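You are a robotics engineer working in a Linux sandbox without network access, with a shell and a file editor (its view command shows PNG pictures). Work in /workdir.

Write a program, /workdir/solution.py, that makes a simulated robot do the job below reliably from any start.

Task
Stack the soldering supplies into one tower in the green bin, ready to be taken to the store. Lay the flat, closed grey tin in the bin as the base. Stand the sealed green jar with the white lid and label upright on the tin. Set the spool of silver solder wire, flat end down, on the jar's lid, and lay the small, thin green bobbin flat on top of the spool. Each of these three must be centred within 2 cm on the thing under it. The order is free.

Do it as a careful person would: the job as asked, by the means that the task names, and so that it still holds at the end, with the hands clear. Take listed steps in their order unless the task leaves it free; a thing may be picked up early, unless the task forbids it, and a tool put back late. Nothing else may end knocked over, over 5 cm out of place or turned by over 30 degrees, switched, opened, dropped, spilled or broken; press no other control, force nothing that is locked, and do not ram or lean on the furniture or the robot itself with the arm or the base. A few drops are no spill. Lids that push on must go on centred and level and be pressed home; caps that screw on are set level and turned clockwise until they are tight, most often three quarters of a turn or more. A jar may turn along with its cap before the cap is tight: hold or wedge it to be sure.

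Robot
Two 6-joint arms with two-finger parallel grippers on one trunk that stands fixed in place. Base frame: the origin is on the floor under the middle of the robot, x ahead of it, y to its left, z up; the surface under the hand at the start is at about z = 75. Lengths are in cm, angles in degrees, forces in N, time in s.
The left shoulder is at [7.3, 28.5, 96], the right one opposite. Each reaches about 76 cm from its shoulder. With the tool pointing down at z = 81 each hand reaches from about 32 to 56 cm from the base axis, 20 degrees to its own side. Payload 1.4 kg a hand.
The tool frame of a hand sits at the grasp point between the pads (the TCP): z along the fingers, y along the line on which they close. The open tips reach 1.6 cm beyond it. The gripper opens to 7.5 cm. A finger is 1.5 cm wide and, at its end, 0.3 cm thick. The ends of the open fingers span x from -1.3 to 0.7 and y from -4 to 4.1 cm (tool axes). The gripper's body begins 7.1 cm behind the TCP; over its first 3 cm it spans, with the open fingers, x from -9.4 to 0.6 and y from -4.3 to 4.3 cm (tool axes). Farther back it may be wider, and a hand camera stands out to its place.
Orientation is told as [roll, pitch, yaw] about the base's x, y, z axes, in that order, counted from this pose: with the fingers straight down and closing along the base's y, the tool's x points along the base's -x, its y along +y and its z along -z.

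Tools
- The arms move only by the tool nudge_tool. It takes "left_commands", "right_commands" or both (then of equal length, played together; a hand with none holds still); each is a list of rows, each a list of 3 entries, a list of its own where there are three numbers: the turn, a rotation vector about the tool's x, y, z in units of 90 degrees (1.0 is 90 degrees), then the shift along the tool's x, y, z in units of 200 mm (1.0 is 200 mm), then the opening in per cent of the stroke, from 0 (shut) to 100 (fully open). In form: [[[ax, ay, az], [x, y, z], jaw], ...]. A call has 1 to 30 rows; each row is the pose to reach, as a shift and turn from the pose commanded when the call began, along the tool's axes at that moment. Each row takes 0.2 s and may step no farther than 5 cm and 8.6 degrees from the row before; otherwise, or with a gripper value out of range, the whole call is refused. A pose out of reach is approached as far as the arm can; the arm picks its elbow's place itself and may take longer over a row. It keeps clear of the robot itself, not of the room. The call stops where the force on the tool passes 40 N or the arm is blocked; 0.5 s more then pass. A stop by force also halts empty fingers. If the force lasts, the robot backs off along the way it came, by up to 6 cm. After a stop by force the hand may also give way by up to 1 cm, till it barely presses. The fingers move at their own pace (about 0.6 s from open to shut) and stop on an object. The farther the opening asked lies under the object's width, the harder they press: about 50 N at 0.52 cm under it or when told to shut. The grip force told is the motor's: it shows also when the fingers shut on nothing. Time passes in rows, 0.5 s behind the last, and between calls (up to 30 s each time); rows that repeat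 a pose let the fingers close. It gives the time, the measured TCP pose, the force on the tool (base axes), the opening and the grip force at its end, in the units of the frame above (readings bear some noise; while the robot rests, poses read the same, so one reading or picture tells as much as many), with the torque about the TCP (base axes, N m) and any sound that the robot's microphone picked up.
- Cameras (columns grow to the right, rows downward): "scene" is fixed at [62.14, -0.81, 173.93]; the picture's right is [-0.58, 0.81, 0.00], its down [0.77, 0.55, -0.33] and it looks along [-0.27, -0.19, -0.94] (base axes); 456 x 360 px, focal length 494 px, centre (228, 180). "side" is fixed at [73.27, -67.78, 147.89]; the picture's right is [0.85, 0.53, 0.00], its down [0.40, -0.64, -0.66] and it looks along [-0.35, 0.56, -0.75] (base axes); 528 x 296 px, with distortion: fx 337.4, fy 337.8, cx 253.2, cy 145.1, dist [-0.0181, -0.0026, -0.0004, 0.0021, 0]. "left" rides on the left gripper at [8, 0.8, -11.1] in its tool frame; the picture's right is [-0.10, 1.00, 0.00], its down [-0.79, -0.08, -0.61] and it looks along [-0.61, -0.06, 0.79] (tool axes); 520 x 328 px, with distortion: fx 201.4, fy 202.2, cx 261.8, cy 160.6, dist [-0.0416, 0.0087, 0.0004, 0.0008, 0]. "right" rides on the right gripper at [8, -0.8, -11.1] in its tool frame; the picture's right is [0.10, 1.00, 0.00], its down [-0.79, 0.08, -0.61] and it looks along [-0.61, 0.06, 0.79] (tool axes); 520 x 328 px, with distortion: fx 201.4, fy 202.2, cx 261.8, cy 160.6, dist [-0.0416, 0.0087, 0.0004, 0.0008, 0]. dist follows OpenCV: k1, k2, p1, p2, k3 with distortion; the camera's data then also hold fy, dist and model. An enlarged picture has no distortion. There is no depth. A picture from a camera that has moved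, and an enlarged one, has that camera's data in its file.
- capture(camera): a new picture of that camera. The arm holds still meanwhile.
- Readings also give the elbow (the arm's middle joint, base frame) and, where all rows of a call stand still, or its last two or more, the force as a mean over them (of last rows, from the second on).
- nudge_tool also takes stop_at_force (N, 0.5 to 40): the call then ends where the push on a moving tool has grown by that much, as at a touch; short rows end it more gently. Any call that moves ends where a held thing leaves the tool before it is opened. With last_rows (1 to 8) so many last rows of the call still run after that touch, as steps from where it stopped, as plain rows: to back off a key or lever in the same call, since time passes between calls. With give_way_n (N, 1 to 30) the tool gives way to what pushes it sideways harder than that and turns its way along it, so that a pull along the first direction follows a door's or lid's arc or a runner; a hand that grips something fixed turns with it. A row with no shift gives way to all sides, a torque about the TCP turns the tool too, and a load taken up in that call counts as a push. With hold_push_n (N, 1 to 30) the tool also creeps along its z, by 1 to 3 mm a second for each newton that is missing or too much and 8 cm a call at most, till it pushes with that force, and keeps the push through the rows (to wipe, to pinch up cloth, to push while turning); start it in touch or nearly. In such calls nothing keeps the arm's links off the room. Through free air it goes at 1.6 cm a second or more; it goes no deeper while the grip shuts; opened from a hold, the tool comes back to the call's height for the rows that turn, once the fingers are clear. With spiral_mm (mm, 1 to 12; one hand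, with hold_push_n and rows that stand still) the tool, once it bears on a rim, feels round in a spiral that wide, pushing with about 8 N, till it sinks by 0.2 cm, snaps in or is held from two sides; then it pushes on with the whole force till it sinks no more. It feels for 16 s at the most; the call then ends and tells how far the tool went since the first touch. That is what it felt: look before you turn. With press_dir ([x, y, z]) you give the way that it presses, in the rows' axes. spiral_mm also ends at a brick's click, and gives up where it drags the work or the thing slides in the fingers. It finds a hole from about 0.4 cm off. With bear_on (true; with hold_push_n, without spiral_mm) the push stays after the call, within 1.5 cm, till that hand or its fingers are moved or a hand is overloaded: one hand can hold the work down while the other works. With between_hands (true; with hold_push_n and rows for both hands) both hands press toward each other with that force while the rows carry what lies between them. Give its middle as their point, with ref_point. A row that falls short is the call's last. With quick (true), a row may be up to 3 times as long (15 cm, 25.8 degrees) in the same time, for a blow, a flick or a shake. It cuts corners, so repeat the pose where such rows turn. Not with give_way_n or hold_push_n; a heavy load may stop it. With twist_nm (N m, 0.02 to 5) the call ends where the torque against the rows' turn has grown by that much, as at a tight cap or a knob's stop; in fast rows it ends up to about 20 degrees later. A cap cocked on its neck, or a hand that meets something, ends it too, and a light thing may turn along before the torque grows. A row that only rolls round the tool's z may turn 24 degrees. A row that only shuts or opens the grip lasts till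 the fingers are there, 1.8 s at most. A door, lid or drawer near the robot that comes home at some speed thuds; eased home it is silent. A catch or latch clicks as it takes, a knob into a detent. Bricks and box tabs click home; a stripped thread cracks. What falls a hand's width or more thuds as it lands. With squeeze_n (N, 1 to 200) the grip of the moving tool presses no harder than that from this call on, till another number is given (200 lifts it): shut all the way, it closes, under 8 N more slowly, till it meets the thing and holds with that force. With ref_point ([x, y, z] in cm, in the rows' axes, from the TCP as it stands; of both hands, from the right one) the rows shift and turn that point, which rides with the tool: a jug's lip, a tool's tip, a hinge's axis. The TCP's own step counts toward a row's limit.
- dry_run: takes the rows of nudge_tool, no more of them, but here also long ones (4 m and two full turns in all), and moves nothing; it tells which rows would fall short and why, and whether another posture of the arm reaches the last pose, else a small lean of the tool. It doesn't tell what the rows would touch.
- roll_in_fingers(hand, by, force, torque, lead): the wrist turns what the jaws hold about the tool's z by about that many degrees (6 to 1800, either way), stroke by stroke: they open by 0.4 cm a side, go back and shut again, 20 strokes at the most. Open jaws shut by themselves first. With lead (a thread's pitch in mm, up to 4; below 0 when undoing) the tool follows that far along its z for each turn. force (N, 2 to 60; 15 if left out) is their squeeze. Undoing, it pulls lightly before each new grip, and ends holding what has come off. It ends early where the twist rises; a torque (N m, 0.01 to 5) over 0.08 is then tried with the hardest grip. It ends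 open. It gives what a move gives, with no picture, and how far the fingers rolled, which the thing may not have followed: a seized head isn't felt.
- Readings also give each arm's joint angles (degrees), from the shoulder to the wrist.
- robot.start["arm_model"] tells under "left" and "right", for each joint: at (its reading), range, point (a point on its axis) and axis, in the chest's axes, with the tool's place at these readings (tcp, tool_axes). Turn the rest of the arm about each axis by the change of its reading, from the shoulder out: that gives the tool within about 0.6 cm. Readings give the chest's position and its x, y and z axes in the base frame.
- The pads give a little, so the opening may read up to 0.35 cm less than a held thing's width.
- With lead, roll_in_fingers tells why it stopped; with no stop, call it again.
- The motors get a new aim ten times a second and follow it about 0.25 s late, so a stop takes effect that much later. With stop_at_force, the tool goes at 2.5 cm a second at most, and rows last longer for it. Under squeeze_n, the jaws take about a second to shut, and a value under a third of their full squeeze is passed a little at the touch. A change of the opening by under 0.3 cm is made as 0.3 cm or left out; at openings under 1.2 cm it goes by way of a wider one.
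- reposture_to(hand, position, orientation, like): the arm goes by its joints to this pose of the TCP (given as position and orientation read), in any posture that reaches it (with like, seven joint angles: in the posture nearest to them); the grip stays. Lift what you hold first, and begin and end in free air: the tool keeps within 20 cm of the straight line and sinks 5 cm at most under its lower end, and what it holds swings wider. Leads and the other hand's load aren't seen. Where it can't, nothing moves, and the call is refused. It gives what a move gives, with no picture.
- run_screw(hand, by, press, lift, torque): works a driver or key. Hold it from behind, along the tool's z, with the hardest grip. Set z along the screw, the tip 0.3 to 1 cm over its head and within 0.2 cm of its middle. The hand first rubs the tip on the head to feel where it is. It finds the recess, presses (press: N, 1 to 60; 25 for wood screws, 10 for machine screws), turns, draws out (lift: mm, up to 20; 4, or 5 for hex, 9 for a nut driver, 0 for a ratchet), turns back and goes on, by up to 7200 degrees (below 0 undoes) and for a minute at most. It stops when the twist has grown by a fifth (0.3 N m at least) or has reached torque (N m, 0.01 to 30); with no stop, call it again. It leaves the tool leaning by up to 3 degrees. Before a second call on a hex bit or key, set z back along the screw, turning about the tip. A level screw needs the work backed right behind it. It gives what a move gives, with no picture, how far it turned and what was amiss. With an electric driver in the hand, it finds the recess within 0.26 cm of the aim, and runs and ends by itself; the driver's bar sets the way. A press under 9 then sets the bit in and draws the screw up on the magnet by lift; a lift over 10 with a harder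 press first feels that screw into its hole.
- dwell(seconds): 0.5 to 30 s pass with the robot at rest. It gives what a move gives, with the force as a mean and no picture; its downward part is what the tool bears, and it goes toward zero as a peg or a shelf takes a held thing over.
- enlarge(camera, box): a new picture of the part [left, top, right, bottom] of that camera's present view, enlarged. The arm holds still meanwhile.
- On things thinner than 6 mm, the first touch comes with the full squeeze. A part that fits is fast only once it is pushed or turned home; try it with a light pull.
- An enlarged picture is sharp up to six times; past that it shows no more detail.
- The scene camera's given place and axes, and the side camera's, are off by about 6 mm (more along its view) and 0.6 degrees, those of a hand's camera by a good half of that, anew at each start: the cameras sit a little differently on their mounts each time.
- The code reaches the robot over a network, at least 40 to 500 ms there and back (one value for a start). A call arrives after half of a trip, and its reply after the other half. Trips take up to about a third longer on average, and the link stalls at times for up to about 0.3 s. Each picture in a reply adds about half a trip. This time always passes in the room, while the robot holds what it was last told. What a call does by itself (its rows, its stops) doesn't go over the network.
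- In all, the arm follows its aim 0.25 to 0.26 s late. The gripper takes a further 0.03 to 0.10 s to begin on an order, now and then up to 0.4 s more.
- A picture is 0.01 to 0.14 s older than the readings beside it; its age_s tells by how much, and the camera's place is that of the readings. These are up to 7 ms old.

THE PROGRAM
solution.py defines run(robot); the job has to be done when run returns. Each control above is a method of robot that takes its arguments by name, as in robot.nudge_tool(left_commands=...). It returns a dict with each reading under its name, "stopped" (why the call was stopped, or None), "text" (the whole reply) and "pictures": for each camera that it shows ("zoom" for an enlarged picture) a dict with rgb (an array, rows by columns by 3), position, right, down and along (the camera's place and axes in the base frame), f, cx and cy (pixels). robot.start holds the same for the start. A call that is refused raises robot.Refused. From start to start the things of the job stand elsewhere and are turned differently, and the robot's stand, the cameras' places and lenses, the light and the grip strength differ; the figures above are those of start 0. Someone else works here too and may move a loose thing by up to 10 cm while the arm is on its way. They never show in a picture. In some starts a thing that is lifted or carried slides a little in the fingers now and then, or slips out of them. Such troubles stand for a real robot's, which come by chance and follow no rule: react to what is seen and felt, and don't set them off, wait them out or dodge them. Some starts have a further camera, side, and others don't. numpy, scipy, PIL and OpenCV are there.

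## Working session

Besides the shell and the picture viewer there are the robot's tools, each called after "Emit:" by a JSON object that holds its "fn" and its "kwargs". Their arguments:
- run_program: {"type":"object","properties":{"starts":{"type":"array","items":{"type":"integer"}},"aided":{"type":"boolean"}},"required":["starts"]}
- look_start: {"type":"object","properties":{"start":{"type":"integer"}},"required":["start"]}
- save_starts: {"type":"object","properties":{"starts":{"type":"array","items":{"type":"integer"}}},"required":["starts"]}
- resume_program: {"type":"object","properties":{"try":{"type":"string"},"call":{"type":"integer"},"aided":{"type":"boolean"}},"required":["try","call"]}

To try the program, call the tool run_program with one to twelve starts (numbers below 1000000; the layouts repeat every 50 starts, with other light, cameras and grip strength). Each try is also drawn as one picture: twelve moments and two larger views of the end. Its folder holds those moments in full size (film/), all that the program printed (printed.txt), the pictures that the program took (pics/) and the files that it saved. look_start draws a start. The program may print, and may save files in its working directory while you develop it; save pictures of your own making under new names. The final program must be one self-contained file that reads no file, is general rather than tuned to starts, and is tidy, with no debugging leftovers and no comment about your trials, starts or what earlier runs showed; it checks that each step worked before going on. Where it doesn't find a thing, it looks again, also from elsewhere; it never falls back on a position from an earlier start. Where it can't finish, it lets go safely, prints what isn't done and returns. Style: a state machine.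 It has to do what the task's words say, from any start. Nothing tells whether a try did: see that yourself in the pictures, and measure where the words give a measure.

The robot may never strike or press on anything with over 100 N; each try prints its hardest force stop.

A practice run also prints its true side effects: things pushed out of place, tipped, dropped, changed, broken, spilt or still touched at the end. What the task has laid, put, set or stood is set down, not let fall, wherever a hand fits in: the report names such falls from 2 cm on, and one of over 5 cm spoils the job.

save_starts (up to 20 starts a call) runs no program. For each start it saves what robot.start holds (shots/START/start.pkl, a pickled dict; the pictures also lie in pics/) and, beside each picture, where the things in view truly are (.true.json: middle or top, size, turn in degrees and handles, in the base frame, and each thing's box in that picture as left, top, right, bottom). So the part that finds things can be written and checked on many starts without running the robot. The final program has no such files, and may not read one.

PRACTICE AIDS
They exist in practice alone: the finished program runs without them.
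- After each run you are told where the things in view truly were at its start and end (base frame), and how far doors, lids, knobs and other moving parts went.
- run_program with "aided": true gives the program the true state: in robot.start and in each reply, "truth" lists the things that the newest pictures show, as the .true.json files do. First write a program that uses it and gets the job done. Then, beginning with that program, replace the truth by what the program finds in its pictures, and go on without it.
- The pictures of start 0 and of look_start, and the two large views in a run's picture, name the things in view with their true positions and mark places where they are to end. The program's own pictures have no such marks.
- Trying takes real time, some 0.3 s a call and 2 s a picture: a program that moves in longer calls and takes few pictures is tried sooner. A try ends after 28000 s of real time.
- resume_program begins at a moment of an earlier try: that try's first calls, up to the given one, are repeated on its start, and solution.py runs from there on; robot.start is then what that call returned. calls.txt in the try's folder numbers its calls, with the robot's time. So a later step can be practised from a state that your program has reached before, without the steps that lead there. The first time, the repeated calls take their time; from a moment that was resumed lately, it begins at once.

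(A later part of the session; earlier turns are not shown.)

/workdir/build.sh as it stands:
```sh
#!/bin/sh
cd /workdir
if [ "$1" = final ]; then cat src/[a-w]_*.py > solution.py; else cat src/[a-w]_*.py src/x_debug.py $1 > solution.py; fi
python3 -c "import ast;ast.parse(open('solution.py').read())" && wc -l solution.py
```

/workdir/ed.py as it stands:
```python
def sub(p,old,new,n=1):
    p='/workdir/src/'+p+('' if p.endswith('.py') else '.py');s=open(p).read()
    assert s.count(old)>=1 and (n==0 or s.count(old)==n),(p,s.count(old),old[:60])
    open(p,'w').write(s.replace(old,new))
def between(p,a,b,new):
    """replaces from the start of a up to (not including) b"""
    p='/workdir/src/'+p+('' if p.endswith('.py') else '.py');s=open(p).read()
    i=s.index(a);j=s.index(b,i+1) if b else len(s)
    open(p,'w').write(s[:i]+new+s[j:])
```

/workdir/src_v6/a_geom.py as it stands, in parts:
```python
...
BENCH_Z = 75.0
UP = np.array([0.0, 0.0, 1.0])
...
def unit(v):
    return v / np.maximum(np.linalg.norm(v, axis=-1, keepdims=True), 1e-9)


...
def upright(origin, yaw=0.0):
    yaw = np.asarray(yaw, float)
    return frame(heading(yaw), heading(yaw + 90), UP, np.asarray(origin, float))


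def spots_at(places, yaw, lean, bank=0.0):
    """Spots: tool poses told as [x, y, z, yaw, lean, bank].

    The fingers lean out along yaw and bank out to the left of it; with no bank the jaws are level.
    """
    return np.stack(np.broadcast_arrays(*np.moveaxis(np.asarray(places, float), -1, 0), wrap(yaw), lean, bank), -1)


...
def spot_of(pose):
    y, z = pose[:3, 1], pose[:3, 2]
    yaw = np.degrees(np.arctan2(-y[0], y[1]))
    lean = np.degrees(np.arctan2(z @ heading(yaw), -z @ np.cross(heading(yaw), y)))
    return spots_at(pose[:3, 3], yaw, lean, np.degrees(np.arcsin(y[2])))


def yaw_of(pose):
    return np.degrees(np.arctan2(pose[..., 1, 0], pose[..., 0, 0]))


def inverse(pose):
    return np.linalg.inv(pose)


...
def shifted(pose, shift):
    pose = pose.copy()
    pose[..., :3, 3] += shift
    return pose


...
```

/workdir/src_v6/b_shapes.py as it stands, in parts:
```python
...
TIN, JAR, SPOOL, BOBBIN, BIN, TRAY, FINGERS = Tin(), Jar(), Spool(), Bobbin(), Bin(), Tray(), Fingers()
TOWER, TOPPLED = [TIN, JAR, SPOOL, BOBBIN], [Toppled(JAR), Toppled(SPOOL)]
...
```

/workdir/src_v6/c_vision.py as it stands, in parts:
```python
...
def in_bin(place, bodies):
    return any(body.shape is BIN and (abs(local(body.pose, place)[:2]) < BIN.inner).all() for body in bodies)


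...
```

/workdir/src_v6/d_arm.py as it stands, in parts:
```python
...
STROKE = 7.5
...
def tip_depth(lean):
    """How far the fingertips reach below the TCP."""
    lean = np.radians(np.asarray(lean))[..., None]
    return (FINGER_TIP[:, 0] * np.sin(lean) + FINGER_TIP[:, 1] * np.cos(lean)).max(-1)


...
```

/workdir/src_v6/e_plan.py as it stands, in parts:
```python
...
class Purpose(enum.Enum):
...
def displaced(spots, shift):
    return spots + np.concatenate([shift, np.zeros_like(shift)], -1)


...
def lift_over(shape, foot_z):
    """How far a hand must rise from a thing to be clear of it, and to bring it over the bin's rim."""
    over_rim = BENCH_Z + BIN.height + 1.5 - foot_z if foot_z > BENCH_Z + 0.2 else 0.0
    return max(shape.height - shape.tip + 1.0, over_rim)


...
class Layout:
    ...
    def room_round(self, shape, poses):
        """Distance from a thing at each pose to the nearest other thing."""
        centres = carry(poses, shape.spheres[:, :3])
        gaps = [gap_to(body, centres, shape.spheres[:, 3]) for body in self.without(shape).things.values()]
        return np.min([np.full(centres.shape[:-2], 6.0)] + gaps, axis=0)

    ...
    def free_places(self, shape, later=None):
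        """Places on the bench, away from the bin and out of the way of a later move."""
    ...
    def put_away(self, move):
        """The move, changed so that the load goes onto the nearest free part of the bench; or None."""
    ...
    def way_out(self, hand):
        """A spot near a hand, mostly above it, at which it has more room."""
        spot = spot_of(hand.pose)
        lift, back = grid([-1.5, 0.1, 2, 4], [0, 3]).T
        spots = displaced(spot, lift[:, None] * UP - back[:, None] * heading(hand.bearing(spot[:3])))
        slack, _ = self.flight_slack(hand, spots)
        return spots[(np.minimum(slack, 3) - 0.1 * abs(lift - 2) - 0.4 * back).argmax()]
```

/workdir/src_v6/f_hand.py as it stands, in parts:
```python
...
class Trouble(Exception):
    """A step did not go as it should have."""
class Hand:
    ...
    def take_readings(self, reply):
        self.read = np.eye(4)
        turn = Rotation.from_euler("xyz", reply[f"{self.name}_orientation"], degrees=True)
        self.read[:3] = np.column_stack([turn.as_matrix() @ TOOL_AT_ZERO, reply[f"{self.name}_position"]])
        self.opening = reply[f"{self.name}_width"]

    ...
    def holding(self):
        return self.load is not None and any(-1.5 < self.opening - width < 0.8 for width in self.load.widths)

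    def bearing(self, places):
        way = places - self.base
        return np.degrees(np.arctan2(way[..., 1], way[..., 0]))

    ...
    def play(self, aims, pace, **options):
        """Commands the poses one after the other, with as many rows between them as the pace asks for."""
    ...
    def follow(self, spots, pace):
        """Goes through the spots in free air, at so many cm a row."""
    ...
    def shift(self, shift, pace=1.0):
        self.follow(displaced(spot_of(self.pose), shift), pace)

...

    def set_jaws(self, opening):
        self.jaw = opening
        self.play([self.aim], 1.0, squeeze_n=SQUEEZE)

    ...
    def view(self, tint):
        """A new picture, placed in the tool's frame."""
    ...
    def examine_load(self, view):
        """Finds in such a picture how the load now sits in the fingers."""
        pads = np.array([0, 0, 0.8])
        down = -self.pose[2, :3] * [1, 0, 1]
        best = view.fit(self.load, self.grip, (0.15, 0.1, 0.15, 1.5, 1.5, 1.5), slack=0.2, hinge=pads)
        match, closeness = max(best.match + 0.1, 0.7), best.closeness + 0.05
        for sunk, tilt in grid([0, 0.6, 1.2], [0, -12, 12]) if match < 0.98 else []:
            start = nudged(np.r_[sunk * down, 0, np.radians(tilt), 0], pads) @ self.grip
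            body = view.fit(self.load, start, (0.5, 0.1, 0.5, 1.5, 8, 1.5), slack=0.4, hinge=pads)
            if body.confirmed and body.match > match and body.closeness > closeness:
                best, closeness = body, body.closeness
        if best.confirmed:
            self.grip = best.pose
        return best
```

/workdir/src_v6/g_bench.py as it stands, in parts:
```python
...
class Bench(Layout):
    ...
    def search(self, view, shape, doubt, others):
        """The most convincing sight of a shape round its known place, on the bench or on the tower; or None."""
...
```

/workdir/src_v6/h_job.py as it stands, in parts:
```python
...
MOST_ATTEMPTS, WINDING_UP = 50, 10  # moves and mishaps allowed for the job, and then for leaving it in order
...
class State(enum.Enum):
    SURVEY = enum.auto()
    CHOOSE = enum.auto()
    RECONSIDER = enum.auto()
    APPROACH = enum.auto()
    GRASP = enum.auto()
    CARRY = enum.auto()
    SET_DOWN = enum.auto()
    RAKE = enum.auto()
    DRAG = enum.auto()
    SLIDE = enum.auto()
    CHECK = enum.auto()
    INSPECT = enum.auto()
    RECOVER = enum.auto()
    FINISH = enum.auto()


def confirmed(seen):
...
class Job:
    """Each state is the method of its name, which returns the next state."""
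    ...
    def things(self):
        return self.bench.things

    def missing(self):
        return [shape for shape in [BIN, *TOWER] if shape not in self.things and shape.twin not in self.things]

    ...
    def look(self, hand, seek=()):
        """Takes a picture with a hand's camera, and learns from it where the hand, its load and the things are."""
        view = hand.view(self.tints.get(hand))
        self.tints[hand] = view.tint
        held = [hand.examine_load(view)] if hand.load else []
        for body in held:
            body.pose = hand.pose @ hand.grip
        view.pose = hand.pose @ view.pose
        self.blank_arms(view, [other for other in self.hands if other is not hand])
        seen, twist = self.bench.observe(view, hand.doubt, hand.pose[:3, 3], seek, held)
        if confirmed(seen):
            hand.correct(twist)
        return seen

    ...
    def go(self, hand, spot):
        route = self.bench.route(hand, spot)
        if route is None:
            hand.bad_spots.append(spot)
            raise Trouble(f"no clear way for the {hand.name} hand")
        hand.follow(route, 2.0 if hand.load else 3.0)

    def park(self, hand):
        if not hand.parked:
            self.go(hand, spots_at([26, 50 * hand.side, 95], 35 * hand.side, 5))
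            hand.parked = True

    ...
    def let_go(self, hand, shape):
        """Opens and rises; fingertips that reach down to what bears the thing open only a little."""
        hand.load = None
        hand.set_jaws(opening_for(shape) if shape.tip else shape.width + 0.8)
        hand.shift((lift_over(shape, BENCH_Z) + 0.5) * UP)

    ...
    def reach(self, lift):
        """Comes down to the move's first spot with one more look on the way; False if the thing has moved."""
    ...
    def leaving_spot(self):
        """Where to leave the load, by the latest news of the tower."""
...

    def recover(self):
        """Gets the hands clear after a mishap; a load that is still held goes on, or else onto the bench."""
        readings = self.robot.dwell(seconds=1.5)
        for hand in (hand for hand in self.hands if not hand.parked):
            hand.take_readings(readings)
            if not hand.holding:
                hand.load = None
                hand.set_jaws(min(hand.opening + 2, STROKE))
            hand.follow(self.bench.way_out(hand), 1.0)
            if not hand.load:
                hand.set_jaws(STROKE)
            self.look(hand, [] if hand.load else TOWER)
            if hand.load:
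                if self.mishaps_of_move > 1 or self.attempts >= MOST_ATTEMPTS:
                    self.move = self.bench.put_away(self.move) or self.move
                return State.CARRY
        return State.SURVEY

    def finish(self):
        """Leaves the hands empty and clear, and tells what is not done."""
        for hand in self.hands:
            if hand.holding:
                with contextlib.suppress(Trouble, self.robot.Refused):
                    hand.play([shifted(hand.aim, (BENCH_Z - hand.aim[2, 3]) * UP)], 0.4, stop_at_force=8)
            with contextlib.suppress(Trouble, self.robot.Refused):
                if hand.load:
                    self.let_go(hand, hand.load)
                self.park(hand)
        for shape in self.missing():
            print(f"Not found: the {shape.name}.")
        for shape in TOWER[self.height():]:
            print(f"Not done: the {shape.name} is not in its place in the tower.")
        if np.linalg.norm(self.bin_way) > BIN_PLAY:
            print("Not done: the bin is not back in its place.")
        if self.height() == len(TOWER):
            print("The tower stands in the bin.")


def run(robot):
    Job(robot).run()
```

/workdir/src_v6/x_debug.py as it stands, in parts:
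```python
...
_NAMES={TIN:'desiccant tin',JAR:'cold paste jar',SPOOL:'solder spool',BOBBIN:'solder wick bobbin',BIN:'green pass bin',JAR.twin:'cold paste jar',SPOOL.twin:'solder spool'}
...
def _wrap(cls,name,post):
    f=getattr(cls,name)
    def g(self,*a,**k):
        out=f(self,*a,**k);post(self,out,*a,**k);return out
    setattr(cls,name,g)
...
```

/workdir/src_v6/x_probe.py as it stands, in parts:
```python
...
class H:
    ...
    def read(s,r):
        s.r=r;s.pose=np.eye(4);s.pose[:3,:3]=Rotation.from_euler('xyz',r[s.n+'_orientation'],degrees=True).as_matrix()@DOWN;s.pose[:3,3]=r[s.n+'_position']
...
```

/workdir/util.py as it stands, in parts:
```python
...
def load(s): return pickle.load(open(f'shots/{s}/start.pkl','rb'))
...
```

```bash
cd /workdir && sed -n 330,580p src/e_plan.py
```

```text
    def put_away(self, move):
        """The move, changed so that the load goes onto the nearest free part of the bench; or None."""
        places = self.free_places(move.shape)
        poses = upright(places, move.hand.bearing(places))
        cost = np.linalg.norm(places - move.hand.pose[:3, 3], axis=1)
        cost += 3 * (6 - self.room_round(move.shape, poses)) ** 2
        for target in poses[np.argsort(cost)[:40]]:
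            leave = spots_at(target[:3, 3], yaw_of(target), move.leave[4])
            other = dataclasses.replace(move, purpose=Purpose.RELAY, leave=leave, target=target)
            if self.leaving_spot(other) is not None:
                return other
        return None

    def spare_poses(self, shape, hand, turns, later=None):
        """The best poses for a thing on free parts of the bench within a hand's easy reach, and their costs."""
        places = self.free_places(shape, later)
        poses = upright(places[:, None], hand.bearing(places)[:, None] + turns).reshape(-1, 4, 4)
        room, places = self.room_round(shape, poses), poses[:, :3, 3]
        way = np.linalg.norm(places - self.things[shape].place, axis=1)
        cost = 0.06 * way + 0.3 * (6 - room) ** 2 + 0.3 * np.maximum(abs(hand.distance(places) - 48) - 10, 0)
        best = [i for i in np.argsort(cost) if room[i] > 2 and way[i] > 3][:40 * len(turns)]
        return poses[best], cost[best]

    def relay(self, shape, later=None, onward=None):
        """The best way to put a thing on a free part of the bench; `onward` holds its leaving costs, if known."""
        if onward is None:
            onward = np.array([[0.3 * np.linalg.norm(self.things[BIN].place - hand.base)] for hand in self.hands])
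            onward -= onward.min()
        builder, onward = min(zip(self.hands, onward), key=lambda pair: pair[1].min())
        poses, cost = self.spare_poses(shape, builder, [-50, -25, 0, 25, 50] if shape is TIN else [0], later)
        if not len(poses):
            return None
        onward = (self.grips(builder, shape, poses, turns=[-30, 0, 30])[0] + onward).min(1)
        return self.transfer(Purpose.RELAY, shape, poses, cost + onward, turns=[-40, 0, 40])

    def stand_up(self, shape):
        return cheapest(self.transfer(Purpose.RIGHT, shape, *self.spare_poses(shape, hand, [0])) for hand in self.hands)

    def righting(self, shape):
        """The best way to stand a toppled thing up, or to lay it so that this can be done."""
        options = [self.stand_up(shape)]
        for hand in self.hands:
            poses, cost = self.spare_poses(shape, hand, [-135, -90, 90, 135, 180])
            if len(poses):
                onward = self.grips(hand, shape, poses, Purpose.RIGHT)[0].min(1)
                task = shape, poses, cost + onward - min(onward.min(), 50)
                move = self.transfer(Purpose.RELAY, *task) or self.transfer(Purpose.PINCH, *task)
                then = move and self.after(shape, move.target).stand_up(shape)
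                options.append(then and dataclasses.replace(move, cost=EXTRA_MOVE + 0.3 * move.cost + then.cost))
        return cheapest(options)

    def rescue(self, shape):
        """What to do next about a toppled thing: right it, or else take away a thing that hems it in."""
        others = [s for s in TOWER[::-1] if s in self.things and not self.over(s)]
        helpers = (self.relay(other) for other in others if self.without(other).righting(shape))
        return self.righting(shape) or cheapest(helpers)

    def ease(self, poses):
        """The most slack that any grip has on the tin at each pose, up to what is ample."""
        best, heights = [], np.outer([0, lift_over(TIN, BENCH_Z)], UP)
        for hand in self.hands:
            spots = displaced(grip_spots(hand, TIN, poses)[0][:, 4::3, :, None], heights)
            slack = self.without(TIN).slack(hand, spots.reshape(-1, 6), opening_for(TIN))
            best.append(slack.reshape(len(poses), -1, 2).min(2).max(1))
        return np.minimum(np.max(best, axis=0), 3.5)

    def progress(self, track):
        """For each track of the tin's poses: its ease at the end, and, if it is clear, how much better that end is."""
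        ends = np.concatenate([self.things[TIN].pose[None], track[-1]])
        ease, room = self.ease(ends), self.room_round(TIN, ends)
        distance = np.min([hand.distance(ends[:, :3, 3]) for hand in self.hands], axis=0)
        merit = ease + 0.4 * room - 0.35 * np.maximum(distance, 54)
        clear = (self.room_round(TIN, track).min(0) > min(1.0, room[0])) & (ends[1:, 0, 3] > self.furniture.front + 8)
        return ease[1:], (merit[1:] - merit[0]) * clear

    def rake(self):
        """The best way to push or hook the tin, with shut fingers, toward where it can be gripped."""
        tin = self.things[TIN]
        rim = np.vstack([grid([-4.1, -2, 0, 2, 4.1], [s * 2.75], [0], [s * 90], [-25, 0, 25], [2.5, 5, 8])
                         for s in (-1, 1)]
                        + [grid([s * 5], [-1.4, 1.4], [0], [90 - s * 90], [-25, 0, 25], [2.5, 5, 8]) for s in (-1, 1)])
        contacts, outward = carry(tin.pose, rim[:, :3]), yaw_of(tin.pose) + rim[:, 3]
        ways, lengths = -heading(outward + rim[:, 4]), rim[:, 5:]
        track = pushed(tin, contacts, ways * lengths)
        slant = abs(wrap(yaw_of(track[-1]) - yaw_of(tin.pose)) - rim[:, 4])
        ease, gain = self.progress(track)
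        useful = (slant < 36) & (gain > 0.7) & ((ease > 1.5) | (track[-1, :, 0, 3] < tin.place[0] + 0.3))
        moves = []
        for hand in self.hands:
            bearing = hand.bearing(tin.place)
            usable = useful & ((hand.distance(tin.place) < ARMS_LENGTH) | (abs(wrap(outward - bearing)) < 72))
            if not usable.any():
                continue
            i, k = grid(np.flatnonzero(usable), range(len(POKING_STANCES))).astype(int).T
            spots = poking_spots((contacts - RAKE_RUN_UP * ways)[i] + 0.6 * UP, bearing, POKING_STANCES[k])
            shifts = (ways * (lengths + RAKE_RUN_UP))[i]
            cost = self.strain(hand, spots, [0 * UP, 2.5 * UP, shifts / 2, shifts], 0.0, [TIN])
            cost += (0.25 * lengths[:, 0] + (slant / 25) ** 2 - 1.2 * gain)[i] + (spots[:, 5] / 55) ** 4
            n = cost.argmin()
            moves.append(Move(cost[n], Purpose.RAKE, hand, TIN, spots[n], displaced(spots[n], shifts[n]),
                              tin.pose, track[-1, i[n]]))
        return cheapest(moves)

    def drag(self):
        """The best way to draw the tin nearer with the flat of a finger on its lid, which slips part of the way."""
        tin, moves = self.things[TIN], []
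        lid = grid(np.linspace(-4.4, 4.4, 17), np.linspace(-2.2, 2.2, 9), [TIN.height + 0.3])
        turn, length = grid([-40, -20, 0, 20, 40], [4.5, 8]).T
        i, k = grid(range(len(lid)), range(len(BANKED_STANCES))).astype(int).T
        for hand in self.hands:
            bearing = hand.bearing(tin.place)
            shifts = -length[:, None] * heading(bearing + turn)
            track = upright(tin.place + np.multiply.outer([0.25, 0.5, 0.75], shifts), yaw_of(tin.pose))
            _, gain = self.progress(track)
            spots = poking_spots(carry(tin.pose, lid)[i], bearing, BANKED_STANCES[k])
            for j in np.flatnonzero(gain > 0.7):
                way = (unit(shifts[j]) @ tin.pose[:3, :3])[:2]
                to_edge = (([5, 2.75] - np.sign(way) * lid[:, :2]) / np.maximum(abs(way), 1e-3)).min(1)
                cost = self.strain(hand, spots, [0 * UP, 1.2 * UP, shifts[j]], 0.0, [TIN]) - 1.2 * gain[j]
                cost += 10 * np.maximum(3 - to_edge, 0)[i] + 0.3 * np.maximum(52 - abs(spots[:, 5]), 0)
                n = cost.argmin()
                moves.append(Move(cost[n], Purpose.DRAG, hand, TIN, spots[n], displaced(spots[n], shifts[j]),
                                  tin.pose, track[1, j]))
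        return cheapest(moves)

    def prepare_site(self, level, home):
        """The next step in bringing the bin within reach, if that is needed."""
        shift = self.bin_shift(level, home)
        if shift is None:
            return None
        blockers = self.in_bins_way(shift)
        move = None if blockers else self.slide(shift)
        if not move and not blockers:
            blockers = [s for s in TOWER[level:] if s in self.things and self.without(s).slide(shift)]
        return move or cheapest(self.relay(s, self.without(*TOWER).slide(shift)) for s in blockers)

    def fetch(self, level):
        """The best way to take the thing of a level: straight to the tower, or else to a better place first."""
        direct = self.stack(level)
        if direct and direct.cost < EASY:
            return direct
        onward = self.leaving_costs(level) - min(self.targets(level)[1], default=0) + EXTRA_MOVE
        return cheapest([direct, self.relay(TOWER[level], onward=onward)])

    def next_move(self, level):
        """What to do next toward setting down the thing of a level; None if nothing helps."""
        clutter = [s for below in TOWER[:level + 1] for s in self.over(below) if s in TOWER[level + 1:]]
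        if clutter:
            return self.relay(clutter[0])
        best = self.fetch(level)
        if best and best.cost < EASY:
            return best
        helpers = [self.rake() or self.drag()] if TOWER[level] is TIN else []
        for other in (s for s in TOWER[level + 1:] if s in self.things):
            freed = self.without(other).fetch(level)
            if freed and (not best or freed.cost + EXTRA_MOVE < best.cost):
                helpers.append(self.relay(other, freed))
        options = [best]
        for move in filter(None, helpers):
            then = self.after(move.shape, move.target).fetch(level)
            cost = EXTRA_MOVE + 0.3 * max(move.cost, 0) + 0.2 * move.shape.weight + (then.cost if then else 50)
            options.append(dataclasses.replace(move, cost=cost))
        return cheapest(options)

    # -- ways through the air -------------------------------------------------

    def flight_slack(self, hand, spots):
        """Slack at each spot with the load and the other arm counted in, and the height of the lowest part."""
        poses = tool_pose(spots)
        layout = self.without(hand.load)
        slack = layout.slack(hand, spots, hand.opening)
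        centres, radii = Posture(hand.base, poses).spheres(hand.side, hand.opening)
        lowest = (centres[..., 2] - radii).min(1)
        if hand.load:
            load = carry(poses @ hand.grip, hand.load.spheres[:, :3])
            slack = np.minimum(slack, layout.room_round(hand.load, poses @ hand.grip))
            lowest = np.minimum(lowest, (load[..., 2] - hand.load.spheres[:, 3]).min(1))
        other = next(h for h in self.hands if h is not hand)
        parts, sizes = other.spheres()
        big, bigger = radii > 1.35, sizes > 1.35
        apart = cdist(centres[:, big].reshape(-1, 3), parts[bigger]) - sizes[bigger]
        apart = (apart.min(1).reshape(len(spots), -1) - radii[big]).min(1) - 2.5
        return np.min([slack, apart, lowest - BENCH_Z], axis=0), lowest

    def route(self, hand, goal):
        """Spots that lead a hand to a goal, well clear of everything and, where it can be, above it; or None."""
        start = spot_of(hand.pose)
        nodes = [start, goal]
        for end in (start, goal):
            away = -heading(np.array([end[3], hand.bearing(end[:3])]))
            nodes += [displaced(end, lift * UP) for lift in (2, 4, 6, 9, 12, 15)]
            nodes += [displaced(end, lift * UP + back * way)
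                      for lift, back, way in itertools.product([0, 3, 6, 9, 13], [5, 11], away)]
        random = np.random.default_rng(0)
        between = start + random.uniform(0, 1, (160, 1)) * (goal - start)
        between += random.normal(0, 1, between.shape) * [7, 7, 0, 20, 8, 0] - [3, 0, 0, 0, 0, 0]
        between[:, 2] = random.uniform(83, 97, len(between))
        nodes = np.vstack([nodes, between])
        slack, _ = self.flight_slack(hand, nodes)
        start_slack, goal_slack = slack[:2]
        nodes = nodes[(slack > 0.3) | (np.arange(len(nodes)) < 2)][:110]
        length = cdist(nodes * SPOT_WEIGHTS, nodes * SPOT_WEIGHTS) + 1e-3

        def toll(slack, lowest):
            return 1 + 0.8 * np.maximum(3 - slack, 0) ** 2 + 0.5 * np.clip(BENCH_Z + 8 - lowest, 0, 3)

        def true_cost(i, j):
            spots = np.linspace(nodes[i], nodes[j], int(length[i, j] / 0.8) + 2)
            slack, lowest = self.flight_slack(hand, spots)
            from_start, from_goal = cdist(nodes[:2] * SPOT_WEIGHTS, spots * SPOT_WEIGHTS)
            least = np.minimum(start_slack + 0.15 * from_start, goal_slack + 0.15 * from_goal) - 0.5
            return np.inf if (slack < np.minimum(least, 0.3)).any() else 3 + length[i, j] * toll(slack, lowest).mean()

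        node_toll = np.minimum(toll(*self.flight_slack(hand, nodes)), 4)
        cost = 3 + length * (0.8 + 0.25 * (node_toll[:, None] + node_toll))
        checked = np.zeros(cost.shape, bool)
        for _ in range(700):
            total, before = dijkstra(cost, indices=1, return_predecessors=True)
            if not np.isfinite(total[0]):
                break
            path = [0]
            while path[-1] != 1:
                path.append(before[path[-1]])
            fresh = [(i, j) for i, j in zip(path, path[1:]) if not checked[i, j]]
            if not fresh:
                return nodes[path[1:]]
            for i, j in fresh:
                cost[i, j] = cost[j, i] = true_cost(i, j)
                checked[i, j] = checked[j, i] = True
            cost[~checked] *= 1.003
        return None

    def vantage(self, hand, spot, lift):
        """A spot about so far above another and, if need be, behind it, from which its hand can look there."""
        lift = max(lift, BENCH_Z + JAR.height + 2.0 - (spot[2] - tip_depth(spot[4])))
        more, back, lean = grid([-3, 0, 2, 4], [1, 4, 7, 10, 14, 18], [0, -8, -16, 8]).T
        places = spot[:3] + (lift + more[:, None]) * UP - back[:, None] * heading(hand.bearing(spot[:3]))
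        spots = spots_at(places, spot[3], spot[4] + lean, spot[5])
        slack, lowest = self.flight_slack(hand, spots)
        cost = 0.3 * back + 0.3 * abs(more) + 0.15 * abs(lean) + np.maximum(3 - slack, 0) ** 2
        return spots[(cost + 1.2 * np.maximum(BENCH_Z + JAR.height + 1.5 - lowest, 0)).argmin()]

    def way_out(self, hand):
        """A spot near a hand, mostly above it, at which it has more room."""
        spot = spot_of(hand.pose)
        lift, back = grid([-1.5, 0.1, 2, 4], [0, 3]).T
        spots = displaced(spot, lift[:, None] * UP - back[:, None] * heading(hand.bearing(spot[:3])))
        slack, _ = self.flight_slack(hand, spots)
        return spots[(np.minimum(slack, 3) - 0.1 * abs(lift - 2) - 0.4 * back).argmax()]
```

```bash
cd /workdir && grep -n "confirmed" -A3 src/c_vision.py | head -30; grep -oH "HELD m0\.[0-6][0-9]" runs/03[0-9]_*/debug.txt runs/04*/debug.txt runs/02[0-9]_*/debug.txt | awk -F: '{c[$1]=c[$1]" "substr($2,7)} END{for(k in c) print k,c[k]}' | cut -c1-150 | sort; grep -c HELD runs/03[5-8]_*/debug.txt | awk -F: '{s+=$2} END{print s}'
```

```text
28:    def confirmed(self):
29-        return self.match > 0.55 and self.shown * self.match > 0.17
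30-
31-    def hides(self, eye, points):
runs/020_start70/debug.txt  0.65 0.68 0.63 0.66
runs/020_start79/debug.txt  0.62 0.59
runs/020_start82/debug.txt  0.58 0.60 0.30 0.31 0.32 0.31 0.31 0.30 0.31
runs/020_start85/debug.txt  0.63 0.65
runs/021_start79/debug.txt  0.58 0.58
runs/034_start419/debug.txt  0.68
runs/039_start511/debug.txt  0.64 0.63
runs/039_start515/debug.txt  0.65 0.68
runs/039_start526/debug.txt  0.66 0.68 0.67 0.56 0.38 0.37 0.37 0.27 0.58 0.59 0.66 0.53
runs/041_start60625/debug.txt  0.67 0.67
runs/042_start70038/debug.txt  0.30 0.17 0.22 0.13 0.14 0.23 0.18 0.36 0.14 0.26 0.21 0.38 0.25 0.27 0.17 0.38 0.28 0.27 0.21 0.29 0.13 0.30 0.20 0.38
452
```

```bash
cd /workdir && cat > t_recatch.py <<'E'
import pickle,glob,re
for d in sorted(glob.glob('runs/0[2-4]*_start*')):
    try: txt=open(d+'/debug.txt').read()
    except: continue
    if 'held thing left' not in txt and 'left the fingers' not in txt: continue
    try: log=pickle.load(open(d+'/log.pkl','rb'))
    except Exception as e: print(d,'nolog');continue
    if isinstance(log,tuple): log=log[0]
    for i,(k,kw,o) in enumerate(log):
        if k=='nudge_tool' and o.get('stopped') and 'left the tool' in o['stopped']:
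            h='left' if 'left_commands' in kw else 'right'
            prev=[x[2] for x in log[:i] if x[2].get(h+'_width') is not None][-1]
            nx=[x[2] for x in log[i+1:] if x[2].get(h+'_width') is not None][:1]
            print(d[5:],i,'w',prev[h+'_width'],o[h+'_width'],[n[h+'_width'] for n in nx],'z',prev[h+'_position'][2],o[h+'_position'][2],re.search(r'row (\d+)',o['stopped']).group(1),'/',len(kw[h+'_commands']))
E
python3 t_recatch.py
```

```text
020_start76 177 w 5.87 5.08 [5.08] z 85.77 83.81 6 / 6
020_start82 67 w 5.82 0.32 [0.0] z 78.61 83.9 9 / 9
020_start82 148 w 5.8 1.75 [0.0] z 81.07 80.88 4 / 4
020_start83 20 w 5.97 3.39 [0.0] z 80.28 87.62 8 / 26
021_start82 21 w 6.12 0.44 [7.5] z 82.71 89.62 8 / 19
022_start41 69 w 5.81 1.01 [0.0] z 80.8 87.44 7 / 15
026_start305 162 w 5.83 2.01 [0.0] z 78.33 82.32 8 / 8
026_start361 34 w 5.44 1.24 [0.0] z 79.17 80.35 4 / 11
runs/027_start20705 nolog
034_start419 178 w 5.95 4.22 [0.0] z 78.41 84.17 10 / 10
034_start419 315 w 5.58 1.52 [0.0] z 81.52 84.44 3 / 13
034_start419 334 w 5.8 2.8 [0.0] z 81.08 85.79 4 / 12
035_start40436 34 w 5.42 0.0 [0.0] z 79.73 85.66 6 / 24
035_start40639 19 w 5.43 2.05 [0.0] z 77.1 79.67 7 / 7
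035_start419 43 w 6.05 2.45 [0.0] z 81.27 89.14 6 / 14
037_start50306 20 w 5.45 1.34 [0.0] z 79.1 84.64 9 / 10
037_start50710 73 w 5.84 2.44 [0.0] z 80.07 86.36 6 / 16
037_start50913 112 w 5.94 2.54 [0.0] z 78.15 83.02 8 / 8
037_start51014 67 w 6.14 4.36 [4.36] z 78.1 82.0 8 / 8
038_start60117 105 w 5.81 0.0 [0.0] z 80.06 83.3 4 / 16
038_start60423 74 w 5.81 0.0 [0.0] z 81.01 87.26 5 / 16
038_start60625 82 w 5.78 0.82 [0.0] z 80.21 86.88 6 / 19
038_start60625 101 w 5.83 0.0 [0.0] z 80.0 90.0 12 / 14
038_start60827 20 w 5.44 0.0 [0.0] z 80.39 86.77 6 / 17
038_start60827 63 w 5.43 1.26 [0.0] z 79.75 85.56 5 / 17
038_start61029 38 w 5.4 0.0 [0.0] z 79.09 83.79 8 / 18
038_start61029 129 w 5.85 0.07 [0.0] z 80.02 88.68 6 / 13
040_start538 19 w 5.42 2.51 [0.0] z 76.56 79.58 7 / 7
040_start538 85 w 5.98 4.59 [4.59] z 78.49 82.61 8 / 8
042_start70038 68 w 5.96 4.99 [4.99] z 78.55 82.71 7 / 7
042_start70503 129 w 6.01 3.99 [0.0] z 81.7 89.54 6 / 15
042_start70503 173 w 5.9 0.0 [0.0] z 81.14 82.02 1 / 13
042_start70719 125 w 5.96 1.72 [0.0] z 78.63 83.5 8 / 8
042_start71144 46 w 5.43 0.0 [0.0] z 80.21 87.19 9 / 16
```

```bash
cd /workdir && sed -n 1,60p src/c_vision.py; grep -n "def fit" -A62 src/c_vision.py; cat replay.py; df -h . | tail -1
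```

```text
# ---------------------------------------------------------------------------
# Vision
# ---------------------------------------------------------------------------


class Body:
    """A shape at a pose, as it is known or as a picture shows it."""

    def __init__(self, shape, pose, doubt=1.0):
        self.shape, self.pose = shape, pose
        self.doubt = doubt  # how far off its place may be
        self.shown = 0.0  # share of its edges that nothing else hides
        self.match = 0.0  # share of those that the picture confirms
        self.closeness = 0.0  # the same, judged more strictly
        self.weight, self.pull = np.zeros((6, 6)), np.zeros(6)  # what these tell of a small motion of it

    @property
    def place(self):
        return self.pose[:3, 3]

    @property
    def middle(self):
        return self.place + self.pose[:3, 2] * self.shape.height / 2

    @property
    def confirmed(self):
        return self.match > 0.55 and self.shown * self.match > 0.17

    def hides(self, eye, points):
        eye, points = local(self.pose, eye), local(self.pose, points)
        hidden = np.zeros(len(points), bool)
        for solid in self.shape.solids:
            hidden |= solid.hides(eye, points)
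        return hidden

    def covers(self, eye, points):
        """Whether the body shows at the same places of a picture as the points, before or behind them."""
        return self.hides(eye, eye + 3 * (points - eye))


def in_bin(place, bodies):
    return any(body.shape is BIN and (abs(local(body.pose, place)[:2]) < BIN.inner).all() for body in bodies)


class Stencil:
    """How a shape's top looks from straight above, as kernels for each yaw."""

    def __init__(self, shape):
        self.cell, self.roam, yaw_step = shape.search
        self.reach = int((shape.radius + shape.anchor + 1.0) / self.cell)
        self.yaws = np.arange(0.0, max(shape.period, 1), yaw_step)
        span = np.arange(-self.reach, self.reach + 1) * self.cell
        offsets = grid(span, span, [0]).reshape(len(span), len(span), 3)
        rim = shape.edges(np.array([0.1, 0.0, 500.0]))
        rim = rim[rim[:, 2] > shape.height - 0.3]
        areas, lines = [], np.zeros((3, len(self.yaws), len(span), len(span)), np.float32)
        for k, turn in enumerate(upright([0, 0, 0], self.yaws)[:, :3, :3]):
            x, y, _ = np.moveaxis(offsets @ turn, -1, 0)
338:    def fit(self, shape, pose, doubt, others=(), slack=0.5, hinge=None):
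339-        """The shape, moved from a pose within a doubt (three cm, three degrees) onto the picture's edges.
340-
341-        It turns about the given hinge, or else about the middle of its foot.
342-        """
343-        body = Body(shape, pose)
344-        prior = 1 / (np.asarray(doubt) * TWIST_UNITS) ** 2
345-        moved = np.zeros(6)
346-        for slack in slack * 0.65 ** np.arange(8):
347-            edges = self.visible_edges(body, others)
348-            if len(edges) < 12:
349-                body.match = 0.0
350-                break
351-            scale = self.scale_at(edges[:, :3].mean(0))
352-            gate = max(slack * scale, 0.9 + 0.04 * scale)
353-            offset, trust, slope = self.find_edges(edges, gate)
354-            pivot = body.place if hinge is None else hinge
355-            slopes = np.hstack([slope, np.cross(edges[:, :3] - pivot, slope)])
356-            miss = offset
357-            for widen in (2.0, 1.3, 1.0):
358-                weighted = slopes.T * trust / (gate + miss ** 2 / (widen ** 2 * gate)) ** 2
359-                step = np.linalg.solve(weighted @ slopes + np.diag(prior), weighted @ offset - prior * moved)
360-                miss = offset - slopes @ step
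361-            moved += step
362-            body.pose = nudged(step, pivot) @ body.pose
363-            plain = ramp(trust, 0.05, 0.25)
364-            hit = plain * (abs(miss) < 1.4 * gate)
365-            due = np.sum(1 - 0.7 * self.excused(edges) * (1 - hit))
366-            body.match, body.closeness = hit.sum() / due, np.sum(plain / (1 + (2 * miss / gate) ** 2)) / due
367-            independent = min(0.5, 25 / len(edges))
368-            body.weight, body.pull = independent * weighted @ slopes, independent * weighted @ miss
369-        return body
"""replay.py RUN [upto]: feeds logged replies to the current code"""
import sys,os; os.environ["OPENBLAS_NUM_THREADS"]="1"
import glob,pickle
from util import tile,rundir
exec(''.join(open(f).read() for f in sorted(glob.glob('/workdir/'+os.environ.get('SRC','src')+'/[a-w]_*.py'))+['/workdir/src/x_debug.py']))
_plain=Job.carry
class End(BaseException): pass
class Fake:
    replay=True
    class Refused(Exception): pass
    def __init__(s,run,upto=9999):
        s.log,s.obs=pickle.load(open(rundir(run)+'/log.pkl','rb'));s.start=s.log[0][2];s.i=0;s.upto=upto
    def __getattr__(s,k):
        def f(**kw):
            s.i+=1
            if s.i>=len(s.log) or s.i>s.upto or s.log[s.i][0]!=k or s.log[s.i][1].get('camera')!=kw.get('camera'): raise End(s.i,k)
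            return s.log[s.i][2]
        return f
def replay(run,upto=9999,quiet=False):
    global _R
    import io,contextlib
    _R=_Rob(Fake(run,upto));j=Job(_R)
    if 'EXP' in os.environ: Job.carry=_plain;G=globals();G['run']=lambda r:None;exec(open('src/x_exp%s.py'%os.environ['EXP']).read(),G);G['run'](_R)
    with contextlib.redirect_stdout(io.StringIO() if quiet else sys.stdout):
        try: j.run()
        except End as e: print('END',e)
    return j
if __name__=='__main__': replay(sys.argv[1],*map(int,sys.argv[2:]))
/dev/vda        252G  7.3G   74G   9% /
```

```bash
cd /workdir && cat ed.py && cat src/x_exp10.py src/x_exp12.py && grep -n "def tip_depth" -A5 src/*.py && grep -n "holding" src/[a-w]_*.py && python3 - <<'E'
import pickle,glob
# openings that changed while shut on a load, without a stop
n=0
for d in sorted(glob.glob('runs/03[5-8]*_start*')+glob.glob('runs/042*')):
    try: log=pickle.load(open(d+'/log.pkl','rb'))[0]
    except Exception as e: continue
    last={}
    for i,(k,kw,o) in enumerate(log):
        if k!='nudge_tool': continue
        h='left' if 'left_commands' in kw else 'right'
        shut=kw[h+'_commands'][-1][2]==0; w=o[h+'_width']
        if shut and last.get(h) and last[h]>2 and abs(w-last[h])>0.15 and not o['stopped']: print(d,i,last[h],w)
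        last[h]=w if shut else None
E
```

```text
def sub(p,old,new,n=1):
    p='/workdir/src/'+p+('' if p.endswith('.py') else '.py');s=open(p).read()
    assert s.count(old)>=1 and (n==0 or s.count(old)==n),(p,s.count(old),old[:60])
    open(p,'w').write(s.replace(old,new))
def between(p,a,b,new):
    """replaces from the start of a up to (not including) b"""
    p='/workdir/src/'+p+('' if p.endswith('.py') else '.py');s=open(p).read()
    i=s.index(a);j=s.index(b,i+1) if b else len(s)
    open(p,'w').write(s[:i]+new+s[j:])
# practice only: lets things fall over the bin, to see what states come of it
MOST_DEAD_ENDS=1
_run=run
def run(robot):
    seed=int(abs(robot.start['left_position'][0])*100);rng=np.random.default_rng(seed)
    drops=[[TIN,JAR,SPOOL,BOBBIN],[SPOOL,BOBBIN],[BOBBIN,BOBBIN],[JAR,SPOOL]][seed%4]
    plain=Job.carry
    def carry_(j):
        m,h=j.move,j.move.hand
        if m.purpose is Purpose.STACK and m.shape in drops:
            drops.remove(m.shape);back=m.origin[:3,3]-m.target[:3,3]
            off=rng.uniform(2,7.5)*heading(np.degrees(np.arctan2(back[1],back[0]))+rng.uniform(-25,25))
            j.go(h,j.bench.vantage(h,displaced(j.leaving_spot(),off+heading(h.bearing(m.target[:3,3]))),4.5+m.shape.tip))
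            h.load=None;h.set_jaws(STROKE);h.set_jaws(0.0);_R.dwell(seconds=1.5)
            T=[t for t in _R.capture(camera='scene').get('truth') or [] if t['name'] in _NAMES.values()]
            print('DROPPED',_R.n,m.shape.name,off[:2].round(1),' '.join('%s%s t%s'%(t['name'].split()[-1],t['centre'],t.get('tilt')) for t in T if t['centre'][2]>75.5 or 1))
            raise Trouble('dropped')
        return plain(j)
    Job.carry=carry_
    _run(robot)
MOST_DEAD_ENDS=2;MOST_ATTEMPTS=18
def run(robot):
    global _R
    _R=_Rob(robot);j=Job(_R);j.fixed_cameras=['scene']
    with contextlib.suppress(robot.Refused): robot.capture(camera='side');j.fixed_cameras.append('side')
    try:
      with open('debug.txt','w',buffering=1) as f,contextlib.redirect_stdout(f): j.run()
    finally:
        print(''.join(l for l in open('debug.txt') if l[0] not in ' ['),end='')
        pickle.dump((_R.log,_OBS),open('log.pkl','wb'))
src/d_arm.py:34:def tip_depth(lean):
src/d_arm.py-35-    """How far the fingertips reach below the TCP."""
src/d_arm.py-36-    lean = np.radians(np.asarray(lean))[..., None]
src/d_arm.py-37-    return (FINGER_TIP[:, 0] * np.sin(lean) + FINGER_TIP[:, 1] * np.cos(lean)).max(-1)
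src/d_arm.py-38-
src/d_arm.py-39-
src/f_hand.py:46:    def holding(self):
src/f_hand.py:120:            if self.load and not self.holding:
src/h_job.py:401:            if not hand.holding:
src/h_job.py:417:            if hand.holding:
runs/042_start70038 154 4.83 4.53
```

```bash
cd /workdir && cat > t_e.py <<'E'
from ed import *
between('e_plan','    def put_away(self, move):','    def spare_poses','''    def clear_below(self, move):
        """Whether a move's load hangs over where it came from, over its target or over free bench."""
        pose = move.hand.pose @ move.hand.grip
        below = upright([*pose[:2, 3], BENCH_Z], yaw_of(pose))
        room = min(self.room_round(move.shape, below[None])[0], below[0, 3] - move.shape.radius - self.furniture.front)
        over_end = any(np.hypot(*(pose - end)[:2, 3]) < 1.2 for end in (move.origin, move.target))
        return over_end or (room > 1 and not self.in_bin(below[:3, 3]))

    def way_aside(self, move):
        """A route that brings a move's load just over the nearest free part of the bench; or None."""
        places = self.free_places(move.shape)
        poses = upright(places, move.hand.bearing(places))
        cost = np.linalg.norm(places - move.hand.pose[:3, 3], axis=1)
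        cost += 3 * (6 - self.room_round(move.shape, poses)) ** 2
        for target in poses[np.argsort(cost)[:40]]:
            leave = spots_at(target[:3, 3], yaw_of(target), move.leave[4])
            spot = self.leaving_spot(dataclasses.replace(move, leave=leave, target=target))
            route = None if spot is None else self.route(move.hand, displaced(spot, 2 * UP))
            if route is not None:
                return route
        return None

''')
sub('f_hand','''        return self.load is not None and any(-1.5 < self.opening - width < 0.8 for width in self.load.widths)
''','''        return self.load is not None and self.opening > 1.5
''')
sub('f_hand','''    def set_jaws(self, opening):
''','''    def feel_down(self):
        """Goes down in small steps, till something bears the load and the hand stays behind its command."""
        self.shift(-0.5 * UP, 0.3)
        lead = self.aim[2, 3] - self.read[2, 3]
        for _ in np.arange(BENCH_Z - 1, self.pose[2, 3], 0.7):
            self.play([shifted(self.aim, -0.7 * UP)], 0.3)
            if self.aim[2, 3] - self.read[2, 3] < lead - 1.3:
                break

    def set_jaws(self, opening):
''')
sub('f_hand','''        if best.confirmed:
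            self.grip = best.pose
        return best
''','''        self.grip = best.pose if best.confirmed else self.lowest_grip()
        return best

    def lowest_grip(self):
        """The load's pose in the tool's frame if it had slid down as far as the fingertips can still hold it."""
        pose, spot = self.pose @ self.grip, spot_of(self.pose)
        foot = max(spot[2] - tip_depth(spot[4]) - self.load.height, BENCH_Z)
        return inverse(self.pose) @ upright([*pose[:2, 3], foot], yaw_of(pose))
''')
sub('f_hand','''"""Finds in such a picture how the load now sits in the fingers."""''','''"""Finds in such a picture how the load now sits in the fingers; failing that, reckons with the worst."""''')
sub('h_job','''    RECOVER = enum.auto()
''','''    RECOVER = enum.auto()
    GO_ASIDE = enum.auto()
    FEEL_DOWN = enum.auto()
''')
sub('h_job','''        for body in held:
            body.pose = hand.pose @ hand.grip
''','''        for body in held:
            body.pose = hand.pose @ hand.grip
            if not body.confirmed:
                raise Trouble(f"the {hand.load.name} has slid in the fingers")
''')
between('h_job','    def recover(self):','        for shape in self.missing():\n            print','''    def recover(self):
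        """Gets the hands clear after a mishap; a load that is still held well goes on, or else onto the bench."""
        readings = self.robot.dwell(seconds=1.5)
        for hand in (hand for hand in self.hands if not hand.parked):
            hand.take_readings(readings)
            if not hand.holding:
                hand.load = None
                hand.set_jaws(min(hand.opening + 2, STROKE))
            elif hand.dangling or not hand.examine_load(hand.view(self.tints[hand])).confirmed:
                return State.FEEL_DOWN if self.bench.clear_below(self.move) else State.GO_ASIDE
            hand.follow(self.bench.way_out(hand), 1.0)
            if not hand.load:
                hand.set_jaws(STROKE)
            self.look(hand, [] if hand.load else TOWER)
            if hand.load:
                return State.GO_ASIDE if self.mishaps_of_move > 1 or self.attempts >= MOST_ATTEMPTS else State.CARRY
        return State.SURVEY

    def go_aside(self):
        """Brings a load that cannot go on over a free part of the bench, if there is a way."""
        route = self.bench.way_aside(self.move)
        if route is not None:
            self.move.hand.follow(route, 1.5)
        return State.FEEL_DOWN

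    def feel_down(self):
        """Sets the load down by feel, right where the hand is."""
        self.move.hand.feel_down()
        self.let_go(self.move.hand, self.move.shape)
        return State.RECOVER

    def finish(self):
        """Leaves the hands empty and clear, and tells what is not done."""
        for hand in self.hands:
            if hand.holding:
                with contextlib.suppress(Trouble, self.robot.Refused):
                    hand.feel_down()
            with contextlib.suppress(Trouble, self.robot.Refused):
                if hand.load:
                    self.let_go(hand, hand.load)
                self.park(hand)
''')
E
echo
```

```text
(no output)
```

```bash
cd /workdir && python3 - <<'E'
s=open('t_e.py').read()
s=s.replace("elif hand.dangling or not hand.examine_load","elif not hand.examine_load")
s=s.replace('''        self.shift(-0.5 * UP, 0.3)
        lead = self.aim[2, 3] - self.read[2, 3]
        for _ in np.arange(BENCH_Z - 1, self.pose[2, 3], 0.7):
            self.play([shifted(self.aim, -0.7 * UP)], 0.3)
            if self.aim[2, 3] - self.read[2, 3] < lead - 1.3:
                break
''','''        with contextlib.suppress(Trouble):
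            self.shift(-0.5 * UP, 0.3)
            lead = self.aim[2, 3] - self.read[2, 3]
            for _ in np.arange(BENCH_Z - 1, self.pose[2, 3], 0.7):
                self.play([shifted(self.aim, -0.7 * UP)], 0.3)
                if self.aim[2, 3] - self.read[2, 3] < lead - 1.3:
                    break
''')
s=s.replace('''            if hand.holding:
                with contextlib.suppress(Trouble, self.robot.Refused):
                    hand.feel_down()
            with contextlib.suppress(Trouble, self.robot.Refused):
                if hand.load:
                    self.let_go''','''            with contextlib.suppress(Trouble, self.robot.Refused):
                if hand.load:
                    hand.feel_down()
                    self.let_go''')
open('t_e.py','w').write(s)
E
python3 t_e.py && cat > src/x_exp13.py <<'E'
# practice only: takes things by their very top and then forgets it, as if they had slid down in the fingers
_run=run
def run(robot):
    seed=int(abs(robot.start['left_position'][0])*100);rng=np.random.default_rng(seed)
    todo={JAR:seed%4,SPOOL:(seed//4)%4};st={}
    plain_reach,plain_grasp,plain_carry=Job.reach,Job.grasp,Job.carry
    def grasp_(j):
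        m,h=j.move,j.move.hand
        if m.purpose is not Purpose.STACK or m.shape not in todo: return plain_grasp(j)
        s=m.shape;lift=lift_over(s,m.origin[2,3])
        if not j.reach(lift): return State.CHOOSE
        when=todo.pop(s);pose=j.things.pop(s).pose
        nominal=inverse(h.pose)@pose
        h.shift(rng.uniform(*((2.0,3.8) if s is JAR else (1.9,2.3)))*UP);h.set_jaws(0.0)
        h.load,h.grip=s,inverse(h.pose)@pose
        if when>0:
            h.shift(3*UP)
            back=(m.origin[:3,3]-m.target[:3,3])*[1,1,0]
            off=[0,0.8*np.linalg.norm(back),rng.uniform(3,9),0][when]*unit(back)
            j.go(h,displaced(j.leaving_spot(),off+(6.5 if s is JAR else 3)*UP))
        h.grip=nominal
        print('FAKED',_R.n,s.name,when,h.opening)
        raise Trouble('slid')
    Job.grasp=grasp_
    _wrap(Job,'feel_down',lambda j,o:print('FELT',_R.n,j.move.hand.pose[:3,3].round(1),' '.join('%s%s t%s'%(t['name'].split()[-1],t['centre'],t.get('tilt')) for t in _R.capture(camera=j.move.hand.name).get('truth') or [] if t['name']==_NAMES[j.move.shape])))
    _run(robot)
E
cat >> src/x_debug.py <<'E'
_wrap(Hand,'feel_down',lambda s,o:print('  #%d felt'%_R.n,s.pose[:3,3].round(1),_R.last[s.name+'_wrist_force']))
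E
./build.sh
```

```text
2423 solution.py
```

Emit:
{"fn": "run_program", "kwargs": {"starts": [70038,51014], "aided": true}}

```text
start 70038: the program ran to its end; ended at 239 s after 149 calls; force stops 0; side effects: none; picture: runs/043_start70038/film.png
truly, at the start (base frame, cm): desiccant tin middle [55.0, 3.9, 75.7], turned -125.0 degrees; green pass bin 901 top [55.0, 22.8, 75.4], turned -86.0 degrees; cold paste jar middle [37.0, 20.8, 78.0], turned -30.0 degrees; solder spool middle [28.8, 39.4, 77.0], turned -67.0 degrees; solder wick bobbin middle [45.1, 7.7, 75.4], turned -161.0 degrees; lid middle [37.0, 20.8, 80.6], turned -30.0 degrees; small transformer middle [50.3, 54.4, 77.7], turned -88.0 degrees; green pass bin middle [55.0, 22.8, 78.0], turned -86.0 degrees; black antistatic tray middle [50.0, 57.8, 76.2], turned -83.0 degrees; small transformer middle [49.8, 61.3, 77.7], turned -79.0 degrees; pin headers box middle [50.0, -70.0, 78.0], turned -60.0 degrees
truly, at the end (base frame, cm): desiccant tin middle [53.5, 22.7, 76.1], turned 124.0 degrees; green pass bin 901 top [55.0, 22.8, 75.4], turned -86.0 degrees; cold paste jar middle [53.1, 22.9, 79.8], turned -22.0 degrees; solder spool middle [53.0, 22.9, 85.1], turned -153.0 degrees; solder wick bobbin middle [52.8, 23.1, 87.6], turned -110.0 degrees; small transformer middle [50.3, 54.4, 77.7], turned -88.0 degrees; small transformer middle [49.8, 61.3, 77.7], turned -79.0 degrees; black antistatic tray middle [50.0, 57.8, 76.2], turned -83.0 degrees; pin headers box middle [50.0, -70.0, 78.0], turned -60.0 degrees; lid middle [53.1, 22.9, 82.4], turned -22.0 degrees; green pass bin middle [55.0, 22.8, 78.0], turned -86.0 degrees
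CARRY: the left arm stopped in row 6 (left hand): the held thing left the tool; the commanded pose is now the measured one
The tower stands in the bin.

start 51014: the program ran to its end; ended at 289 s after 168 calls; force stops 0; side effects: none; picture: runs/043_start51014/film.png
truly, at the start (base frame, cm): desiccant tin middle [59.9, -8.9, 75.7], turned 126.0 degrees; green pass bin 901 top [55.0, 17.4, 75.4], turned -86.0 degrees; cold paste jar middle [37.0, 15.4, 78.0], turned -30.0 degrees; solder spool middle [47.2, 32.5, 77.0], turned 24.0 degrees; solder wick bobbin middle [45.2, -5.2, 75.4], turned -13.0 degrees; lid middle [37.0, 15.4, 80.6], turned -30.0 degrees; green pass bin middle [55.0, 17.4, 78.0], turned -86.0 degrees; small transformer middle [50.3, 49.0, 77.7], turned -88.0 degrees; black antistatic tray middle [50.0, 52.4, 76.2], turned -83.0 degrees; pin headers box middle [50.0, -70.0, 78.0], turned -60.0 degrees; small transformer middle [49.8, 55.9, 77.7], turned -79.0 degrees
truly, at the end (base frame, cm): desiccant tin middle [53.5, 17.3, 76.1], turned -46.0 degrees; green pass bin 901 top [55.0, 17.4, 75.4], turned -86.0 degrees; cold paste jar middle [53.3, 17.6, 79.8], turned -19.0 degrees; solder spool middle [53.2, 17.6, 85.1], turned 6.0 degrees; solder wick bobbin middle [53.2, 17.6, 87.6], turned 15.0 degrees; small transformer middle [50.3, 49.0, 77.7], turned -88.0 degrees; small transformer middle [49.8, 55.9, 77.7], turned -79.0 degrees; black antistatic tray middle [50.0, 52.4, 76.2], turned -83.0 degrees; pin headers box middle [50.0, -70.0, 78.0], turned -60.0 degrees; lid middle [53.3, 17.6, 82.4], turned -19.0 degrees
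RESULT RAKE bank 0.0 from [ 61.8 -15.1] planned [-1.7 -6.5] got [-3.9 -8.6]
GRASP: the right arm stopped in row 7 (right hand): the held thing left the tool; the commanded pose is now the measured one
The tower stands in the bin.
```

```bash
cd /workdir && grep -c felt runs/043_*/debug.txt; ./build.sh src/x_exp13.py
```

```text
runs/043_start51014/debug.txt:0
runs/043_start70038/debug.txt:0
2449 solution.py
```

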